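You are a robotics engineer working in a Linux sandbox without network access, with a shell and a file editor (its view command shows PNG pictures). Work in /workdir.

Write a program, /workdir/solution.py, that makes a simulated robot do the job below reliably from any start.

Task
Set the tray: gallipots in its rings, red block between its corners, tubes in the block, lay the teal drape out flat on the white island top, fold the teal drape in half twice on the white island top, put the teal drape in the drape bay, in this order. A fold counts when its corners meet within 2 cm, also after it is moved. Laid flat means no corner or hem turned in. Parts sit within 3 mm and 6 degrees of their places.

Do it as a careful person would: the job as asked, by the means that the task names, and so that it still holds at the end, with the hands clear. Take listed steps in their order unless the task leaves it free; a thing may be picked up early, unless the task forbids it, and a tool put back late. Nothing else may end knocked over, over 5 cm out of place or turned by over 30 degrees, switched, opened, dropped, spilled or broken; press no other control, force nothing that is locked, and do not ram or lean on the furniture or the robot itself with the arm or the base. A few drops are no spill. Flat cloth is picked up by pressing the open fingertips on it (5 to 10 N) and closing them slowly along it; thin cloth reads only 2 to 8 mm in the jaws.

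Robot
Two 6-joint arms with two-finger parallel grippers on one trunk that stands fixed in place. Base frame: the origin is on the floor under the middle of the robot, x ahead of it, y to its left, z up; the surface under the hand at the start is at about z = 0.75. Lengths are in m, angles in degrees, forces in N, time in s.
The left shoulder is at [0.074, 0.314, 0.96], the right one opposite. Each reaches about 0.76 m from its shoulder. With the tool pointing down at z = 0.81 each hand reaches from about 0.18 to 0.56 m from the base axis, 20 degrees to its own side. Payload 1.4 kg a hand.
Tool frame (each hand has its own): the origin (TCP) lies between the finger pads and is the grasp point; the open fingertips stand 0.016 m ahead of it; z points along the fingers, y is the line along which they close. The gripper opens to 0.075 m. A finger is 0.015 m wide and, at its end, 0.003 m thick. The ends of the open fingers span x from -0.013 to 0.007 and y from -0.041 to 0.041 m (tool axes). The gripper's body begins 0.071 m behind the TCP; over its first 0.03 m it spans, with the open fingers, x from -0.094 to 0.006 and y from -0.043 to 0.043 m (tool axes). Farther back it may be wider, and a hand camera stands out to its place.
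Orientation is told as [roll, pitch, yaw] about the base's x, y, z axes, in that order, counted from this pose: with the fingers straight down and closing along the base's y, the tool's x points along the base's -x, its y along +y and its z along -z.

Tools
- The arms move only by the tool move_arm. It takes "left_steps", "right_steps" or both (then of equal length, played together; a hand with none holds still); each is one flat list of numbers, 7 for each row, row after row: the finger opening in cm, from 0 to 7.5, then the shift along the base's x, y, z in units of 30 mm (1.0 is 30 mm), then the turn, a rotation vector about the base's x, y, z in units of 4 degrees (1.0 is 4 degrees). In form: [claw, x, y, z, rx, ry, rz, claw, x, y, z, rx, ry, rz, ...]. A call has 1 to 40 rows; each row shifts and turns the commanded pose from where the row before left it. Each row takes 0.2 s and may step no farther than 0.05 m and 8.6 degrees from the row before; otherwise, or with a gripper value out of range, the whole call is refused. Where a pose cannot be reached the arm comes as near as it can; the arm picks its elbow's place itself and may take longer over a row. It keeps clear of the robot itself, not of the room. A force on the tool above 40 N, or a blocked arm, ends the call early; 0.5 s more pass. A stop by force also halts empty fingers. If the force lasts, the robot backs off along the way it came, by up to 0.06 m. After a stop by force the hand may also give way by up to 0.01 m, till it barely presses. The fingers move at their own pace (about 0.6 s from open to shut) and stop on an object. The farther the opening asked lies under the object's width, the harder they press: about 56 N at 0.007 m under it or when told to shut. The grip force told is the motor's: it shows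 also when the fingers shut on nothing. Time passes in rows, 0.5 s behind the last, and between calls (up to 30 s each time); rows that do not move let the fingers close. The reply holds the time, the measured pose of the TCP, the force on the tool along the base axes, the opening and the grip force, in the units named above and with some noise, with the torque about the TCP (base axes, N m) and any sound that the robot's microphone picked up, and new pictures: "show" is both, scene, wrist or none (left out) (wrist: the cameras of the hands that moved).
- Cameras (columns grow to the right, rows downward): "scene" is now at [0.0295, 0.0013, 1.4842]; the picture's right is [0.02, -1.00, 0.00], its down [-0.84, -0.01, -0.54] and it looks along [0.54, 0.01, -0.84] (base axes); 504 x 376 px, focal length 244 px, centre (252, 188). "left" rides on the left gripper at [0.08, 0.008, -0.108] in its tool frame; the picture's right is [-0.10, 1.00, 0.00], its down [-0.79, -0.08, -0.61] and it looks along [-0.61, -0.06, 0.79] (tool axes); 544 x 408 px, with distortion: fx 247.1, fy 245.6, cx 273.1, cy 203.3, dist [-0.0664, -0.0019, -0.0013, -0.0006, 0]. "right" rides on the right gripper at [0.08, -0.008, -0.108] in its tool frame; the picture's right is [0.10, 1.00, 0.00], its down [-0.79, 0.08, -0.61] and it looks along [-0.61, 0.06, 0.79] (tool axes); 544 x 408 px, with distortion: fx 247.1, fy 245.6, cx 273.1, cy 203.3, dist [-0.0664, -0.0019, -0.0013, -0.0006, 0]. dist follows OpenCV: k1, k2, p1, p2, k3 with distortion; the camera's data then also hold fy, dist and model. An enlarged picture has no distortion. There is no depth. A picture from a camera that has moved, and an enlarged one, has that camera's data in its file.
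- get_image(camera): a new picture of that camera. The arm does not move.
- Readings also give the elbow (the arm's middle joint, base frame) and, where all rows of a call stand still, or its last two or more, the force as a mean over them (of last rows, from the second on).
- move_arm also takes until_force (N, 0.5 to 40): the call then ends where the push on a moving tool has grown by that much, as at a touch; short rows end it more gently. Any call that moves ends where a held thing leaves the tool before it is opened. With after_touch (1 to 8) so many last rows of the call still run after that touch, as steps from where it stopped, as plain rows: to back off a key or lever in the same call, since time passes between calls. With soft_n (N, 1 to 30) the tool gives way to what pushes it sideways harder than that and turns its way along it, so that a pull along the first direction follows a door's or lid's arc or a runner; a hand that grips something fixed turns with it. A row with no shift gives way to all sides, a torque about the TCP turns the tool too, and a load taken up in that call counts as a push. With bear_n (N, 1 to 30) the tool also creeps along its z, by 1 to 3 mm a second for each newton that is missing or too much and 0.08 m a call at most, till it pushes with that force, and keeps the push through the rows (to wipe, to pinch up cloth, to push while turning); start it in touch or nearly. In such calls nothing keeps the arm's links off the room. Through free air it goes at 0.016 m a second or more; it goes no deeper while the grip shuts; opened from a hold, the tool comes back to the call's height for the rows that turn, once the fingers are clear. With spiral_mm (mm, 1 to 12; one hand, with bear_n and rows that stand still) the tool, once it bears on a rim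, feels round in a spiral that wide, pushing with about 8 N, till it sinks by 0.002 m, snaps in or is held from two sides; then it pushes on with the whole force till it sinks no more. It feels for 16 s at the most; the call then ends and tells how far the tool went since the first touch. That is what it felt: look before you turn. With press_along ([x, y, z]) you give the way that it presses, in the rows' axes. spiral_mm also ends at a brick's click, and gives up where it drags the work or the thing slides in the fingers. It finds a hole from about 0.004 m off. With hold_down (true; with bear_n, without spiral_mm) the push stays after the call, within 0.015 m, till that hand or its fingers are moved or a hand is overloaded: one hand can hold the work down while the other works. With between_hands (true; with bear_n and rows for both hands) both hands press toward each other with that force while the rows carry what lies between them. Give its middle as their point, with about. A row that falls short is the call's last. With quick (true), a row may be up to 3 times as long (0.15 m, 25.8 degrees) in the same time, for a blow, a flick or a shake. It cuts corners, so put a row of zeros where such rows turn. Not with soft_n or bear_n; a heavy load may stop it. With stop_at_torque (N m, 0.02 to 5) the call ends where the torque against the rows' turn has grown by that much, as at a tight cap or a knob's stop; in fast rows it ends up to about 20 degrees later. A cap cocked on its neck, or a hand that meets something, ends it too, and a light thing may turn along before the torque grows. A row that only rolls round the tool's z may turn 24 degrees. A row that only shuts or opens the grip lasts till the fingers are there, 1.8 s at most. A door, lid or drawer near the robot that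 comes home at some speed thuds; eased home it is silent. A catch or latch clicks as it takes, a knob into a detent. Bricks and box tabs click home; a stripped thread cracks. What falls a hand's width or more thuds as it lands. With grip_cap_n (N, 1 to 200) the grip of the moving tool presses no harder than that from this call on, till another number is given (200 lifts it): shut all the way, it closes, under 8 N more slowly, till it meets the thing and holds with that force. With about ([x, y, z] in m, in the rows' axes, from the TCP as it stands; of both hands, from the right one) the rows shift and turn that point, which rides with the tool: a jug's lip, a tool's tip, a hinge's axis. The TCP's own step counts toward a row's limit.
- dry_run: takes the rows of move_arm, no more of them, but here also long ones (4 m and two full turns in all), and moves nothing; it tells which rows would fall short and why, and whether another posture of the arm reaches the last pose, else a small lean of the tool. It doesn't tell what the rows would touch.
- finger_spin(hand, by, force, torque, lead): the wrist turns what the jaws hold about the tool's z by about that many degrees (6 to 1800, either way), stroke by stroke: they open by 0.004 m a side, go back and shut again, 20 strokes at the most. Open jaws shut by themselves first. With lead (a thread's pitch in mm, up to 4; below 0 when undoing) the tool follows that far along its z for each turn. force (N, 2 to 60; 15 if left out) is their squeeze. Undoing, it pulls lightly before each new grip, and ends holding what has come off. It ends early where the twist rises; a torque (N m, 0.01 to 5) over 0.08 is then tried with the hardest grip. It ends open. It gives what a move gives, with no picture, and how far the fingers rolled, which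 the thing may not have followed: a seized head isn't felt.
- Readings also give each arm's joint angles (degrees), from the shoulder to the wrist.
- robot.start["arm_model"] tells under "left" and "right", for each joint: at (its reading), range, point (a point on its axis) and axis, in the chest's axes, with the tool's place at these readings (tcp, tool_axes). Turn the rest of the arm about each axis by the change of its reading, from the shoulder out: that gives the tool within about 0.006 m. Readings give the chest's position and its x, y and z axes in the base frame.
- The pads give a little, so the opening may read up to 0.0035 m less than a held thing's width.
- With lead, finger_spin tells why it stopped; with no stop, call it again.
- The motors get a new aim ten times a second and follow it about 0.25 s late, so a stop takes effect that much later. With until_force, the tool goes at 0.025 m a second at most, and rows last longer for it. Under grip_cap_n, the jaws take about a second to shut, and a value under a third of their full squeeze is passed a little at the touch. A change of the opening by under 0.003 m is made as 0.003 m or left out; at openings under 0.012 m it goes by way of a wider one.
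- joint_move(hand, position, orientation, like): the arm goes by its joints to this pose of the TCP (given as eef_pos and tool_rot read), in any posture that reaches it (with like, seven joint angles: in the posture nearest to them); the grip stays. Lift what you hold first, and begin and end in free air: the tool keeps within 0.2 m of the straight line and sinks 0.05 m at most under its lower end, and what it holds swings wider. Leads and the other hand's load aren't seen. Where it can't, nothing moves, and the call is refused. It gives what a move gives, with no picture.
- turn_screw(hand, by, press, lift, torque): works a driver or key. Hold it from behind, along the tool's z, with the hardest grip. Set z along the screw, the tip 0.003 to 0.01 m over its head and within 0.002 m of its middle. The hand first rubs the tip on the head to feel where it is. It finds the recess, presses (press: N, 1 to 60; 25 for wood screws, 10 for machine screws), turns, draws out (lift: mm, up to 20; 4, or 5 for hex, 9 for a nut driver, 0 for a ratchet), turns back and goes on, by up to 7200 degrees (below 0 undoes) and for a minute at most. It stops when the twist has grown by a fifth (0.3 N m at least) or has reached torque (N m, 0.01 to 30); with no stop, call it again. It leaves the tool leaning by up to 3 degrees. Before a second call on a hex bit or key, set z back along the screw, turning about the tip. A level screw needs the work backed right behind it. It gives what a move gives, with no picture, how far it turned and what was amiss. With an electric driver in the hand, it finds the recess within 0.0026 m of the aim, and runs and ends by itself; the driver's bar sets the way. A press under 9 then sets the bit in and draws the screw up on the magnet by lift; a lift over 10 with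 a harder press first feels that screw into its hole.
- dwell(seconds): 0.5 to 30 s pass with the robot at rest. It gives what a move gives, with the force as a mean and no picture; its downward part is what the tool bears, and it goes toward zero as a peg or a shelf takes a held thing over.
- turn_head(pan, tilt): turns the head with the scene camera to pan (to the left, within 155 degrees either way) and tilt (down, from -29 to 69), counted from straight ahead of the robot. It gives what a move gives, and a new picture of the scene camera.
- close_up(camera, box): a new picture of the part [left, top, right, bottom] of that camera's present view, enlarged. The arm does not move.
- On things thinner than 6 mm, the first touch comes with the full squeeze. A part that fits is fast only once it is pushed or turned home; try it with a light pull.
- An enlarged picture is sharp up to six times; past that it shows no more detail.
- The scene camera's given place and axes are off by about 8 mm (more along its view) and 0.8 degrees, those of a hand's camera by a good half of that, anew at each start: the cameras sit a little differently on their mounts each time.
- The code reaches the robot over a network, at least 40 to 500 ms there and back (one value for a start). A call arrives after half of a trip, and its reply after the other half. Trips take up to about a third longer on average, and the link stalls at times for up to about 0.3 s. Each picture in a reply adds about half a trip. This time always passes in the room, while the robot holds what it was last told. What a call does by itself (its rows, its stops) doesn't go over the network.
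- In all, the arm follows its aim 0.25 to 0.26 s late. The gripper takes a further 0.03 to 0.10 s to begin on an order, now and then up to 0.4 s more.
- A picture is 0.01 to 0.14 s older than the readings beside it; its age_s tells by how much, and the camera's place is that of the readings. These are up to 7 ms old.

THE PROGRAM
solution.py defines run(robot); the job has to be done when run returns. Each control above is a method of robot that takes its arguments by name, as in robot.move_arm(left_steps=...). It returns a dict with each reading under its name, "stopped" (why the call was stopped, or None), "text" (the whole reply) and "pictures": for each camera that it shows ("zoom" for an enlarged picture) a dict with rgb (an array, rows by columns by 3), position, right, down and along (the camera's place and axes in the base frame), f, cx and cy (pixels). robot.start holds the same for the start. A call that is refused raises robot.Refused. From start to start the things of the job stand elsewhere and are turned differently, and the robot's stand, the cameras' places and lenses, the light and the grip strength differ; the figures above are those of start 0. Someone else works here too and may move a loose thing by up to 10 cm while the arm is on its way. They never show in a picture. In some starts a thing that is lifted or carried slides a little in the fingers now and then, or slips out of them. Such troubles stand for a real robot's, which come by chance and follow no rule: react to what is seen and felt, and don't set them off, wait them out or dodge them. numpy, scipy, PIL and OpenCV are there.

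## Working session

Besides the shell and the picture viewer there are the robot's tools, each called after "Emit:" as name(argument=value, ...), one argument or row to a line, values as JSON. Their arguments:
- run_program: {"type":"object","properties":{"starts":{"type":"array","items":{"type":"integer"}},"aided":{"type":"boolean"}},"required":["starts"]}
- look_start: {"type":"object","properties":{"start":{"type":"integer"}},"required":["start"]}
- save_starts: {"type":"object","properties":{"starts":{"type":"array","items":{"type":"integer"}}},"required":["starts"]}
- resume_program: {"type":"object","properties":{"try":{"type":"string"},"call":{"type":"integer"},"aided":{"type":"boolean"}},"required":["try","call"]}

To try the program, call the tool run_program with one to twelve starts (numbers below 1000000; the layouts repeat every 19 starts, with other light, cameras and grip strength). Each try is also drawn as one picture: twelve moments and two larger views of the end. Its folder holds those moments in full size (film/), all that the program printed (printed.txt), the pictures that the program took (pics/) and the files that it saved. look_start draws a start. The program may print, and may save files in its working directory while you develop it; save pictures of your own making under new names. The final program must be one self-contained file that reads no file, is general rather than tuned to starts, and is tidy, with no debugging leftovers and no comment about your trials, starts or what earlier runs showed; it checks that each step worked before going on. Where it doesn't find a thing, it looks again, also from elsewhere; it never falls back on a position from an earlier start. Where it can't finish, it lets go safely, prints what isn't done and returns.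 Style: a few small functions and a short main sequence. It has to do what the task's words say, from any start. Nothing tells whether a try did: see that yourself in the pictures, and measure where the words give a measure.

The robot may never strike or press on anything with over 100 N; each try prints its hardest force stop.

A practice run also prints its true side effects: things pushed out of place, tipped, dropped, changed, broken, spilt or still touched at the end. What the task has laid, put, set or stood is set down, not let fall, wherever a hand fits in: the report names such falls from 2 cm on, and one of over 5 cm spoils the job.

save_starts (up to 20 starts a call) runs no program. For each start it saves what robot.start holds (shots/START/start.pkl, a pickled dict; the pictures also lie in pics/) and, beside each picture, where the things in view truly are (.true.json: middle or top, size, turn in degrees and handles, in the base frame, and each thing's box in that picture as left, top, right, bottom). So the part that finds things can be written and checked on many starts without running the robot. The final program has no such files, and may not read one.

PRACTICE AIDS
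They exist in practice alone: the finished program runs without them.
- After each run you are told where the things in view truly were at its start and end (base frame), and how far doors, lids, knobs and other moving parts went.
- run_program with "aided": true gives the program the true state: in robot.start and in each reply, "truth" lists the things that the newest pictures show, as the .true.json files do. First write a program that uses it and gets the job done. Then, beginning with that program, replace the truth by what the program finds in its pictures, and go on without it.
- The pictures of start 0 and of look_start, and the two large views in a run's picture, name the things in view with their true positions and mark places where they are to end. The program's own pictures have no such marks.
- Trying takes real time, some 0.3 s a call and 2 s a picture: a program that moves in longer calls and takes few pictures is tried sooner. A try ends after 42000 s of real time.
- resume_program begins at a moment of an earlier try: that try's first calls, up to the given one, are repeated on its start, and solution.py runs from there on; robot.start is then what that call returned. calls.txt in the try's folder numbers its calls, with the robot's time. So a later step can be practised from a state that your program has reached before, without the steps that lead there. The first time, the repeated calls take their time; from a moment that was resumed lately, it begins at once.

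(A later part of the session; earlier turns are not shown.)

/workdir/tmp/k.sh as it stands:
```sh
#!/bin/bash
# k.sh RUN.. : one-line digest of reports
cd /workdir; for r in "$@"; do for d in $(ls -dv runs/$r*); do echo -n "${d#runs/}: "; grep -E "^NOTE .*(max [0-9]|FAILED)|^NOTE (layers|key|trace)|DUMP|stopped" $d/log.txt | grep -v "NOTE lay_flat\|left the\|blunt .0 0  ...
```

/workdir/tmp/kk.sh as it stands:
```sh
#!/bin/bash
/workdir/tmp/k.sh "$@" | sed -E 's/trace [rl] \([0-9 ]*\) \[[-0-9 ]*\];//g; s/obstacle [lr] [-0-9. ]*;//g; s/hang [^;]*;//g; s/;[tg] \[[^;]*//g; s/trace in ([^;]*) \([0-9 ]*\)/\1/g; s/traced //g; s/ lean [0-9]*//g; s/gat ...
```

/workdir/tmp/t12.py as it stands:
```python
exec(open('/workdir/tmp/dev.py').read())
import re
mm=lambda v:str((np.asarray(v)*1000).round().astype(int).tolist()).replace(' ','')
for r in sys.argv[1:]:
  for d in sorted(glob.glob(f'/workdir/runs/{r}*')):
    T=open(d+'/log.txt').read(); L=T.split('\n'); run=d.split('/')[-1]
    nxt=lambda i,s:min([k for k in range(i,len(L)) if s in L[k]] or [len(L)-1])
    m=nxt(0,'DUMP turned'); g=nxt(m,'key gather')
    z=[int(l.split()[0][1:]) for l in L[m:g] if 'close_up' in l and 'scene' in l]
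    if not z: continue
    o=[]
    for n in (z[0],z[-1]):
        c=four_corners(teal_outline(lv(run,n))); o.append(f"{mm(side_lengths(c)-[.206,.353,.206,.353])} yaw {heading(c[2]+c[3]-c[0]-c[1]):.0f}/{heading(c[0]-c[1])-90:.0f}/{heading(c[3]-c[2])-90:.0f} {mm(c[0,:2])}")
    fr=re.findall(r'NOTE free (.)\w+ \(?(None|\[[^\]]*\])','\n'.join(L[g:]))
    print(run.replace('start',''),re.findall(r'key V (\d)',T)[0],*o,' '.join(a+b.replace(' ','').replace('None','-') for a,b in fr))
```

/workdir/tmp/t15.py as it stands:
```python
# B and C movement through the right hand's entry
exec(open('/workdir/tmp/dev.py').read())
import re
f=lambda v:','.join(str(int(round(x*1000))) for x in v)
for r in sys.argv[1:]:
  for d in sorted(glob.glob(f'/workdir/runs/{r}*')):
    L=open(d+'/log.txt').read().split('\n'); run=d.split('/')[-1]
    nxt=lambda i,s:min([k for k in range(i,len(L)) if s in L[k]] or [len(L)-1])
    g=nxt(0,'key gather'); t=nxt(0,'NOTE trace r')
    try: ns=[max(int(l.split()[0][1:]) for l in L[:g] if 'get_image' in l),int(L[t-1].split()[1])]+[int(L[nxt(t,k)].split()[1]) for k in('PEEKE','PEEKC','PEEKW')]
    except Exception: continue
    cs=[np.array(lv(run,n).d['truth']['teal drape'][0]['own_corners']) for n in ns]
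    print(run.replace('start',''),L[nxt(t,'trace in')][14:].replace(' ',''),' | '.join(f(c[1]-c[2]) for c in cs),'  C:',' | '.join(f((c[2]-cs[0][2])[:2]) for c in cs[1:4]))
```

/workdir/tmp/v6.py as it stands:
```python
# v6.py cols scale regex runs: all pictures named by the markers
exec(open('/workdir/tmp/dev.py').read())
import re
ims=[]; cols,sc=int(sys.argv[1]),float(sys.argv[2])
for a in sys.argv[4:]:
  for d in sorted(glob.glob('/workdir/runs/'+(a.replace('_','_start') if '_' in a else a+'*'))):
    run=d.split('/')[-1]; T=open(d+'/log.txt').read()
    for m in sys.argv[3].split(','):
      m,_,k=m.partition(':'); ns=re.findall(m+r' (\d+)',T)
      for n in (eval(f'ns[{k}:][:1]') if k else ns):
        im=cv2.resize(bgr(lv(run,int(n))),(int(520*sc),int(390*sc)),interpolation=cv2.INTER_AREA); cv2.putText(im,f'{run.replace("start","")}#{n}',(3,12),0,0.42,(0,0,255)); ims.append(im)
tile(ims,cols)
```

```bash
cd /workdir && ./tmp/kk.sh 116 | sed -E 's/;(s|h|c|stow) \[[^;]*//g' | cut -c1-420; python3 tmp/t23.py 116 | cut -c1-200; python3 tmp/t15.py 116; python3 tmp/t12.py 116 | cut -c1-100
```

```text
116_82: V 1;@21;@51;fold_once [-11 0 22,-2 13 19] max 24;@86;turned [0 10 21,13 1 19] max 23;@98;G 28 [12. 16.];[174 43 40];r 25;[149 52 48];l 25;home [15 -4 1];home [8 -1 -1];FAILED Failed("a place is out of the left arms reach") settle 436 move 412 aims 287;
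116_98: V 1;@23;@62;lip 144;[-57 -22 37,0 12 16] max 71;fold_once [-2 3 8,0 12 15] max 19;@106;turned [4 2 7,12 -1 15] max 19;@120;G 32 [ 6. 15.];[160 59 40];r 24;[148 43 54];l 24;home [6 -6 -5];home [1 -1 0];fold_again [3 1 2,0 0 3,-3 -8 4] max 11;@216;p [3 1 2,-1 -1 3,-5 -9 4] max 12;G 48 [11. 17.];bay [-118 -105,97 138];b [1 5 2,-3 6 3,-10 -4 4] max 14;@271;
116_100: V 1;@21;@54;fold_once [9 -4 11,6 4 14] max 15;@93;turned [-4 -9 11,3 -5 13] max 14;@105;G 32 [20. 13.];[145 50 40];r 21;[130 51 48];l 24;home [1 -5 0];home [-1 1 0];fold_again [-1 -12 2,3 17 3,-8 -15 4] max 33;@203;p [-2 -12 2,3 17 3,-17 -15 3] max 37;G 35 [17. 13.];bay [-107 -108,108 123];b [-4 -9 2,10 19 3,-22 -7 4] max 41;@258;
116_104: V 1;@21;@52;fold_once [-7 -5 17,0 2 12] max 19;@91;turned [-5 5 18,3 -1 11] max 19;@103;G 2 [13. 10.];[173 43 40];r 17;missed;[174 47 40];r 24;[159 42 73];l 65;missed;[155 47 73];l 24;clearance 0.029;home [5 2 -1];home [2 -3 0];home [0 1 1];fold_again [-5 -8 3,6 7 1,-5 -5 7] max 18;@228;p [-5 -7 2,4 6 2,-7 -6 7] max 17;G 48 [11. 15.];bay [-102 -97,112 117];b [-5 -5 2,6 9 3,-7 -2 8] max 17;@278;
116_106: V 1;@21;@52;lip 235;[-62 -35 31,2 8 16] max 77;fold_once [-12 -15 14,2 7 16] max 23;@96;turned [-14 11 15,7 -2 15] max 23;@108;G 22 [12. 12.];[176 39 40];r 26;[144 46 54];l 75;missed;[137 49 48];l 24;home [2 0 -3];fold_again [-11 -9 1,0 -7 1,-12 -18 5] max 22;@217;p [-9 -8 3,-3 -5 4,-15 -17 5] max 23;G 24 [12. 10.];bay [-93 -107,117 116];b [-7 -5 3,1 -1 4,-15 -13 4] max 20;@266;
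116_107: V 1;@21;@52;lip 175;[-60 -22 32,10 16 11] max 71;fold_once [-2 -6 18,11 15 11] max 21;@96;turned [-6 2 18,15 -12 10] max 21;@108;G 32 [10. 15.];[162 41 40];r 25;[140 54 48];l 25;home [8 -3 1];home [3 -2 3];home [-1 -1 0];fold_again [-1 -7 1,-1 -10 3,-3 0 5] max 10;@207;p [-1 -7 1,-1 -10 3,-5 0 6] max 11;G 29 [15. 13.];bay [-100 -96,98 122];b [2 -3 2,3 -5 3,-7 3 6] max 13;@255;
116_108: V 1;@23;@64;fold_once [-51 -27 36,6 10 15] max 68;@99;turned [-1 -4 16,9 -7 15] max 18;@111;G 29 [10. 12.];[152 51 40];r 25;[147 45 54];l 25;home [4 -2 -1];home [0 -3 0];home [1 -5 0];fold_again [-4 -10 1,1 -10 2,-2 3 8] max 14;@212;p [-4 -10 1,1 -10 1,-1 3 8] max 15;G 32 [13. 15.];bay [-106 -116,123 116];b [-2 -10 2,3 -12 4,-11 -6 6] max 15;@259;
116_109: V 1;@21;@52;fold_once [-9 0 19,0 8 14] max 21;@87;turned [2 4 15,7 0 13] max 15;@99;G 24 [ 7. 14.];[174 47 40];r 24;[160 40 83];l 24;home [6 -6 -2];home [2 -2 1];fold_again [2 0 2,-3 -2 3,-8 -11 4] max 14;@193;p [2 0 2,-3 -2 3,-9 -10 4] max 14;G 42 [13. 16.];bay [-103 -104,106 118];b [4 2 2,-1 1 3,-11 -8 5] max 18;@245;
116_110: V 1;@21;@60;fold_once [-14 -5 27,3 7 15] max 30;@99;turned [-2 11 25,7 -3 15] max 27;@111;G 25 [ 8. 13.];[168 45 40];r 18;missed;[165 51 40];r 18;missed;RETRY the drapes corner could not be taken between the fingers;G 4 [ 8. 13.];[145 59 40];missed;[139 61 40];missed;RETRY the drapes corner could not be taken between the fingers;draw 52;G 32 [10. 16.];[156 53 40];r 18;missed;[151 56 40];r 18;missed;FAILED Sl
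116_111: V 1;@21;@60;fold_once [-17 1 19,6 13 14] max 25;@97;turned [4 13 19,11 -8 14] max 23;@109;G 32 [16. 12.];[162 53 40];r 28;[142 43 54];l 24;home [2 0 3];fold_again [3 -7 1,8 -12 2,-4 -11 21] max 24;@207;p [2 -7 1,9 -13 2,-7 -13 21] max 25;G 32 [14. 13.];bay [-99 -100,95 123];b [3 -3 2,9 -9 2,-6 -9 15] max 19;@258;
116_112: V 1;@21;@63;fold_once [-7 1 20,6 10 11] max 21;@98;turned [1 6 20,9 -6 11] max 20;@110;G 24 [10. 10.];[170 41 40];r 24;[145 54 48];l 24;home [3 0 -1];home [1 0 0];fold_again [1 -6 2,2 -8 3,-4 -5 6] max 8;@204;p [1 -6 2,2 -8 3,-7 -5 5] max 9;G 31 [18. 13.];bay [-97 -97,102 118];b [3 -3 2,3 -5 3,-9 -1 5] max 12;@254;
116_113: V 1;@21;@58;fold_once [-11 0 22,4 11 16] max 24;@93;turned [2 8 21,10 -6 16] max 22;@105;G 38 [10. 13.];[158 47 40];r 26;[153 50 48];l 26;home [4 -1 0];home [2 0 0];fold_again [5 -1 2,-4 -8 1,-8 -5 7] max 14;@205;p [5 -1 2,-4 -8 1,-9 -5 8] max 15;G 35 [11. 12.];bay [-96 -98,102 121];b [6 2 1,-3 -1 3,-15 2 8] max 22;@253;
100 yaw 10 tip-low -30,19 tip-out -29,25 z 18 up-tip 4,-15 in tool 1,3,-27 griplean 24 zax [-0.25  0.55 -0.8 ] low moved 0,0 end-tip 30,-12 m -1,7
104 yaw 6 tip-low -31,17 tip-out -28,21 z 17 up-tip 8,-6 in tool -10,3,-28 griplean 24 zax [-0.3   0.53 -0.8 ] low moved 0,0 end-tip 34,-13 m 4,5
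106 yaw 1 tip-low -24,9 tip-out -30,6 z 19 up-tip 3,-18 in tool -1,7,-32 griplean 24 zax [-0.29  0.6  -0.74] low moved 0,-2 end-tip 24,-18 m -1,-8
107 yaw 0 tip-low -29,12 tip-out -28,14 z 18 up-tip 6,-15 in tool 2,7,-31 griplean 36 zax [-0.38  0.43 -0.82] low moved 0,-2 end-tip 28,-15 m -2,-1
108 yaw -16 tip-low -26,19 tip-out -26,24 z 19 up-tip 11,-7 in tool -9,5,-28 griplean 24 zax [-0.51  0.49 -0.7 ] low moved 0,0 end-tip 27,-18 m 1,2
109 yaw 7 tip-low -32,6 tip-out -33,5 z 17 up-tip 3,-11 in tool -5,7,-28 griplean 30 zax [-0.28  0.55 -0.79] low moved 0,-1 end-tip 24,-12 m -7,-6
111 yaw -2 tip-low -29,14 tip-out -30,17 z 19 up-tip 1,-25 in tool 13,4,-25 griplean 24 zax [-0.37  0.61 -0.7 ] low moved 0,-1 end-tip 30,-23 m 1,-8
112 yaw -2 tip-low -29,10 tip-out -30,13 z 18 up-tip 6,-14 in tool -3,6,-32 griplean 36 zax [-0.34  0.51 -0.79] low moved 0,0 end-tip 28,-14 m -1,-4
113 yaw 6 tip-low -31,10 tip-out -34,9 z 17 up-tip 4,-12 in tool -4,6,-30 griplean 24 zax [-0.27  0.55 -0.79] low moved 0,-2 end-tip 23,-16 m -9,-5
98 yaw 8 tip-low -29,11 tip-out -30,11 z 17 up-tip 5,-15 in tool 2,7,-30 griplean 24 zax [-0.39  0.49 -0.78] low moved 0,0 end-tip 25,-16 m -4,-4
[-29.   12.7  27.2 -15.7   0.1  -0.9  -1.9  -2.2  -1.4   5.5 -29. ] [2.2 4.4 3.2 3.1 0.3 0.5 3.6 4.9 6.3 1.6 2.2]
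116_100 [145,50,40](36,54) 3,-6,13 | -1,11,11 | 19,30,7 | 15,25,6 | 9,27,-7   C: -14,31 | -3,49 | -10,17
116_104 [173,43,40](42,54) 3,-1,12 | -1,7,8 | 3,23,15 | 8,2,23 | 4,6,27   C: -14,19 | -15,21 | -15,18
116_106 [176,39,40](42,54) 8,-2,15 | 2,16,13 | 3,16,14 | 4,15,9 | -1,17,4   C: -10,9 | -10,11 | -4,5
116_107 [162,41,40](42,54) 16,-11,10 | 10,-6,7 | 10,-7,9 | 9,-6,-2 | 7,-6,-3   C: -14,5 | -13,7 | -8,1
116_108 [152,51,40](42,54) 9,-7,15 | 3,-5,9 | 1,-5,12 | 3,-5,5 | 0,-5,1   C: -16,27 | -12,46 | -10,33
116_109 [174,47,40](42,54) 7,-1,13 | 4,9,12 | 4,8,13 | 5,8,5 | 2,9,1   C: -14,14 | -12,26 | -8,13
116_110 [168,45,40](42,54) 8,-3,15 | 4,0,13 | 17,28,15 | 19,33,10 | 20,32,8   C: -15,13 | -13,28 | -10,13
116_111 [162,53,40](42,54) 11,-8,14 | 3,0,11 | 3,-2,13 | -1,-14,31 | -24,-2,22   C: -11,23 | -4,41 | -3,24
116_112 [170,41,40](42,54) 9,-7,11 | 4,1,9 | 4,2,8 | 4,3,4 | 3,4,0   C: -17,13 | -17,15 | -12,8
116_113 [158,47,40](42,54) 10,-5,16 | 7,-6,14 | 6,-6,13 | 6,-4,5 | 3,-5,-1   C: -15,27 | -11,50 | -9,31
116_82 [174,43,40](42,54) 13,1,19 | 10,5,15 | 10,6,16 | 14,5,8 | 5,1,-2   C: -21,14 | -21,16 | -15,10
116_98 [160,59,40](42,54) 12,0,15 | 6,5,12 | 8,5,13 | 4,8,2 | 2,10,0   C: -13,26 | -6,49 | -7,22
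116_100 1 [-2,2,-2,10] yaw -4/0/-2 [286,-44] [-1,1,-1,11] yaw -2/2/-1 [430,-95] r[-15,35] l- r[3,0] 
116_104 1 [-4,12,-13,12] yaw -1/1/1 [281,-116] [-5,17,-13,16] yaw -0/2/3 [407,-148] r- l[-11,9] r[-7
116_106 1 [-5,6,-14,13] yaw -3/-1/-3 [283,-43] [-5,9,-10,18] yaw -2/1/-2 [417,-94] r[-12,29] l- r[1,
116_107 1 [-14,13,-8,11] yaw -3/-3/-2 [283,-54] [-15,16,-8,13] yaw -1/-1/0 [404,-97] r[-13,45] l- r[
116_108 1 [-15,17,-8,8] yaw -5/-4/-2 [291,-45] [-17,20,-8,15] yaw -5/-3/-2 [432,-92] r- l[9,-4] r[-2
116_109 1 [-4,18,-5,-1] yaw -2/-2/3 [287,-95] [-5,21,-4,7] yaw -2/-0/3 [404,-140] r[-8,20] l- r[4,3]
116_110 1 [-9,17,-10,7] yaw -5/-4/-2 [287,-100] [-14,20,-9,7] yaw -4/-4/-0 [410,-144] 
116_111 1 [-14,22,-20,9] yaw -5/-6/-2 [300,-56] [-18,30,-20,17] yaw -6/-6/-2 [442,-108] r- l- r- l- 
116_112 1 [-11,22,-12,16] yaw -4/-3/-1 [284,-69] [-13,27,-10,17] yaw -2/-2/1 [419,-108] r[-9,33] l- 
116_113 1 [-12,25,-9,11] yaw -4/-4/-0 [289,-59] [-13,31,-7,15] yaw -3/-4/1 [448,-110] r[1,33] l- r- 
116_82 1 [-8,22,-10,12] yaw -3/-1/1 [281,-49] [-8,25,-10,14] yaw -2/-2/2 [437,-91] r[-3,11] l- r[-1,
116_98 1 [-5,13,-4,5] yaw -1/-0/2 [274,-45] [-3,14,-3,11] yaw -0/1/2 [424,-86] r[-8,29] l- r[1,-1] l
```

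```bash
cd /workdir && cat tmp/v3.py; python3 tmp/v3.py r 116_100 116_110 116_104 116_111 116_112 116_113
```

```text
# v3.py side run_start...: head view, corner view (with sighting), entry, before shut, after
exec(open('/workdir/tmp/dev.py').read())
import re
ims=[]; side=sys.argv[1]
for a in sys.argv[2:]:
    run=a.replace('_','_start'); L=open(f'/workdir/runs/{run}/log.txt').read().split('\n')
    nxt=lambda i,s:min([k for k in range(i,len(L)) if s in L[k]] or [len(L)-1])
    t=nxt(0,'NOTE trace '+side); c=np.r_[eval(L[t][L[t].index('['):]),752]/1000
    ns=[int(L[t-1].split()[1]),int(L[nxt(t,'get_image')].split()[0][1:])]+[int(L[nxt(t,k)].split()[1]) for k in('PEEKC','PEEKW')]
    for k,n in enumerate(ns):
        v=lv(run,n); im=bgr(v)
        if k<2: dots(im,v.project(c),r=5)
        if k==1:
            s=sight_corner(teal_outline(v),c,toward(-98 if side=='l' else 82),toward(-8),0.05); print(a,None if s is None else ((s-c)*1000).round())
        if k and s is not None: dots(im,v.project(s),(255,0,0),r=5)
        im=cv2.resize(im,None,fx=0.66,fy=0.66,interpolation=cv2.INTER_AREA); cv2.putText(im,f'{a}#{n}',(3,12),0,0.42,(0,0,255)); ims.append(im)
tile(ims,4)
116_100 [-10. -10.   0.]
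116_110 [ -6. -10.   0.]
116_104 [-11.  -5.   0.]
116_111 [-17. -11.   0.]
116_112 [-4. -9.  0.]
116_113 [ -8. -13.   0.]
```

View /workdir/tmp/m.png

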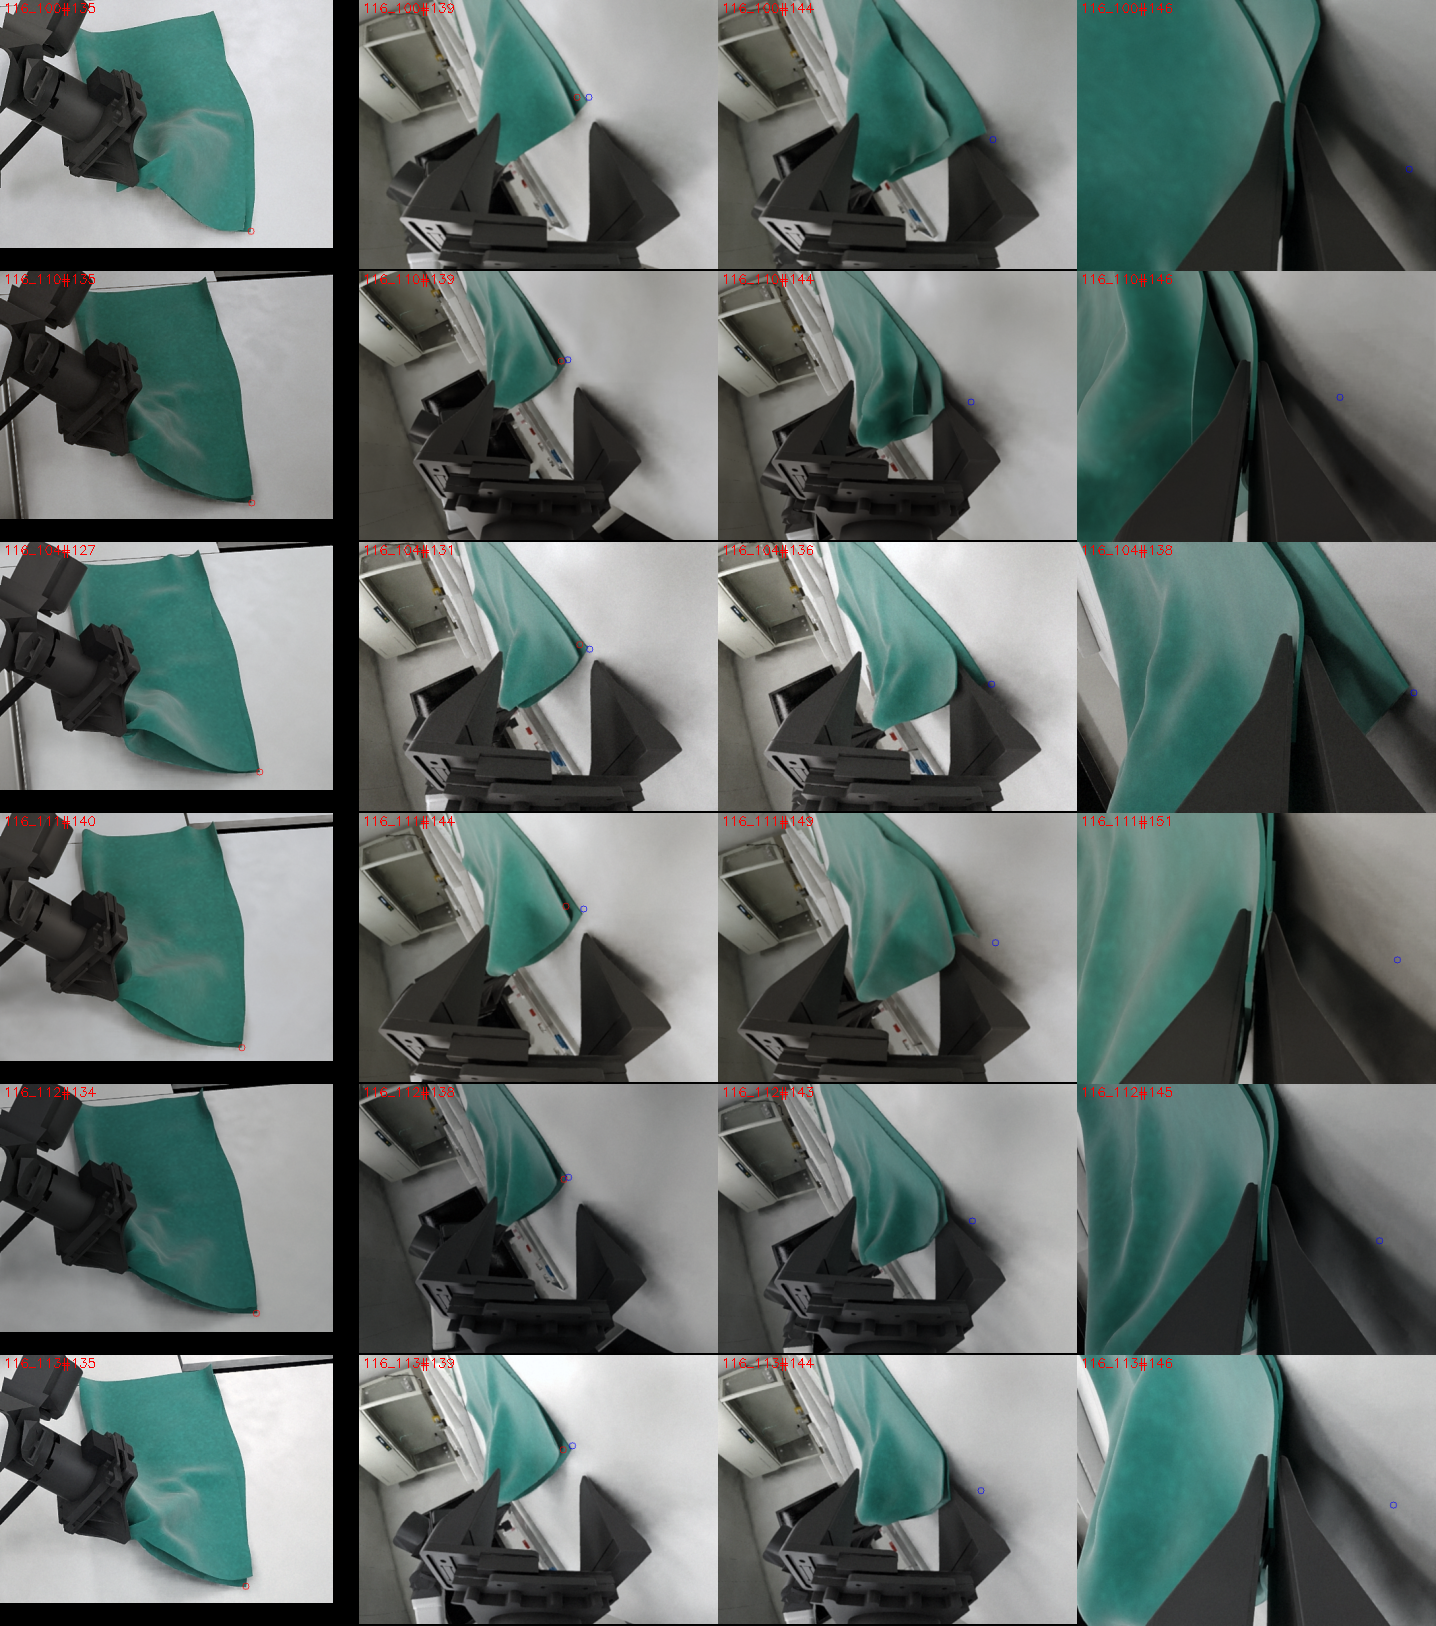

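```bash
cd /workdir && python3 tmp/v6.py 4 0.85 PEEKE:0 116_100 116_110 116_104 116_111 116_112 116_113 116_98 116_107; for s in 100 110 104 111 112 113 98 107; do grep -A3 -m1 "trace in" runs/116_start$s/log.txt | grep move_arm | tail -1 | cut -c1-170; done
```

```text
#141 move_arm t=272.7 | r n=5 at [ 0.4731 -0.178   0.7953] err [ 0.8 -0.6 -3.1][-0.2  0.7 -0.4 -0.2 -0.3  0.3] F[-2.8 -0.3  2.1] w=0.0749 g=0.2 
#141 move_arm t=280.7 | r n=5 at [ 0.4503 -0.2213  0.7987] err [0.6 0.5 1. ][ 0.1 -0.1 -0.1 -0.   0.1  0.3] F[-3.1  0.9  2.2] w=0.0749 g=0.2 
#133 move_arm t=259.2 | r n=4 at [ 0.4669 -0.2222  0.8024] err [ 8.7 -5.7  4.6][-1.   0.4 -1.1 -0.6 -0.6 -0.3] F[-1.9 -1.   1.4] w=0.0745 g=0.0 
#146 move_arm t=269.8 | r n=4 at [ 0.4802 -0.1857  0.797 ] err [ 5.  -4.8 -0.8][-1.1  0.  -1.1  1.6 -0.9 -0.4] F[-1.5  0.1  2.7] w=0.0748 g=0.0 
#140 move_arm t=288.6 | r n=5 at [ 0.459  -0.1819  0.796 ] err [-0.7 -0.2 -1.7][0.1 0.2 0.  0.  0.2 0.1] F[-1.9  0.4  2.6] w=0.0744 g=0.0 
#141 move_arm t=318.6 | r n=5 at [ 0.4805 -0.1785  0.7976] err [-5.8  8.   0. ][ 0.3 -0.   0.3  0.1 -2.4 -0.7] F[-6.9 -0.4  4.6] w=0.0748 g=0.1 
#154 move_arm t=309.2 | r n=5 at [ 0.4817 -0.1621  0.8003] err [3.4 0.7 2.8][ 0.1  0.4 -0.3 -1.1  0.3 -0.6] F[-2.7 -0.3  2.5] w=0.0752 g=0.0 
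#140 move_arm t=291.7 | r n=5 at [ 0.4525 -0.1797  0.7994] err [1.7 0.6 1.6][ 0.1 -0.1 -0.2 -0.   0.2 -0. ] F[-0.3  0.6  1.5] w=0.0749 g=0.1 
```

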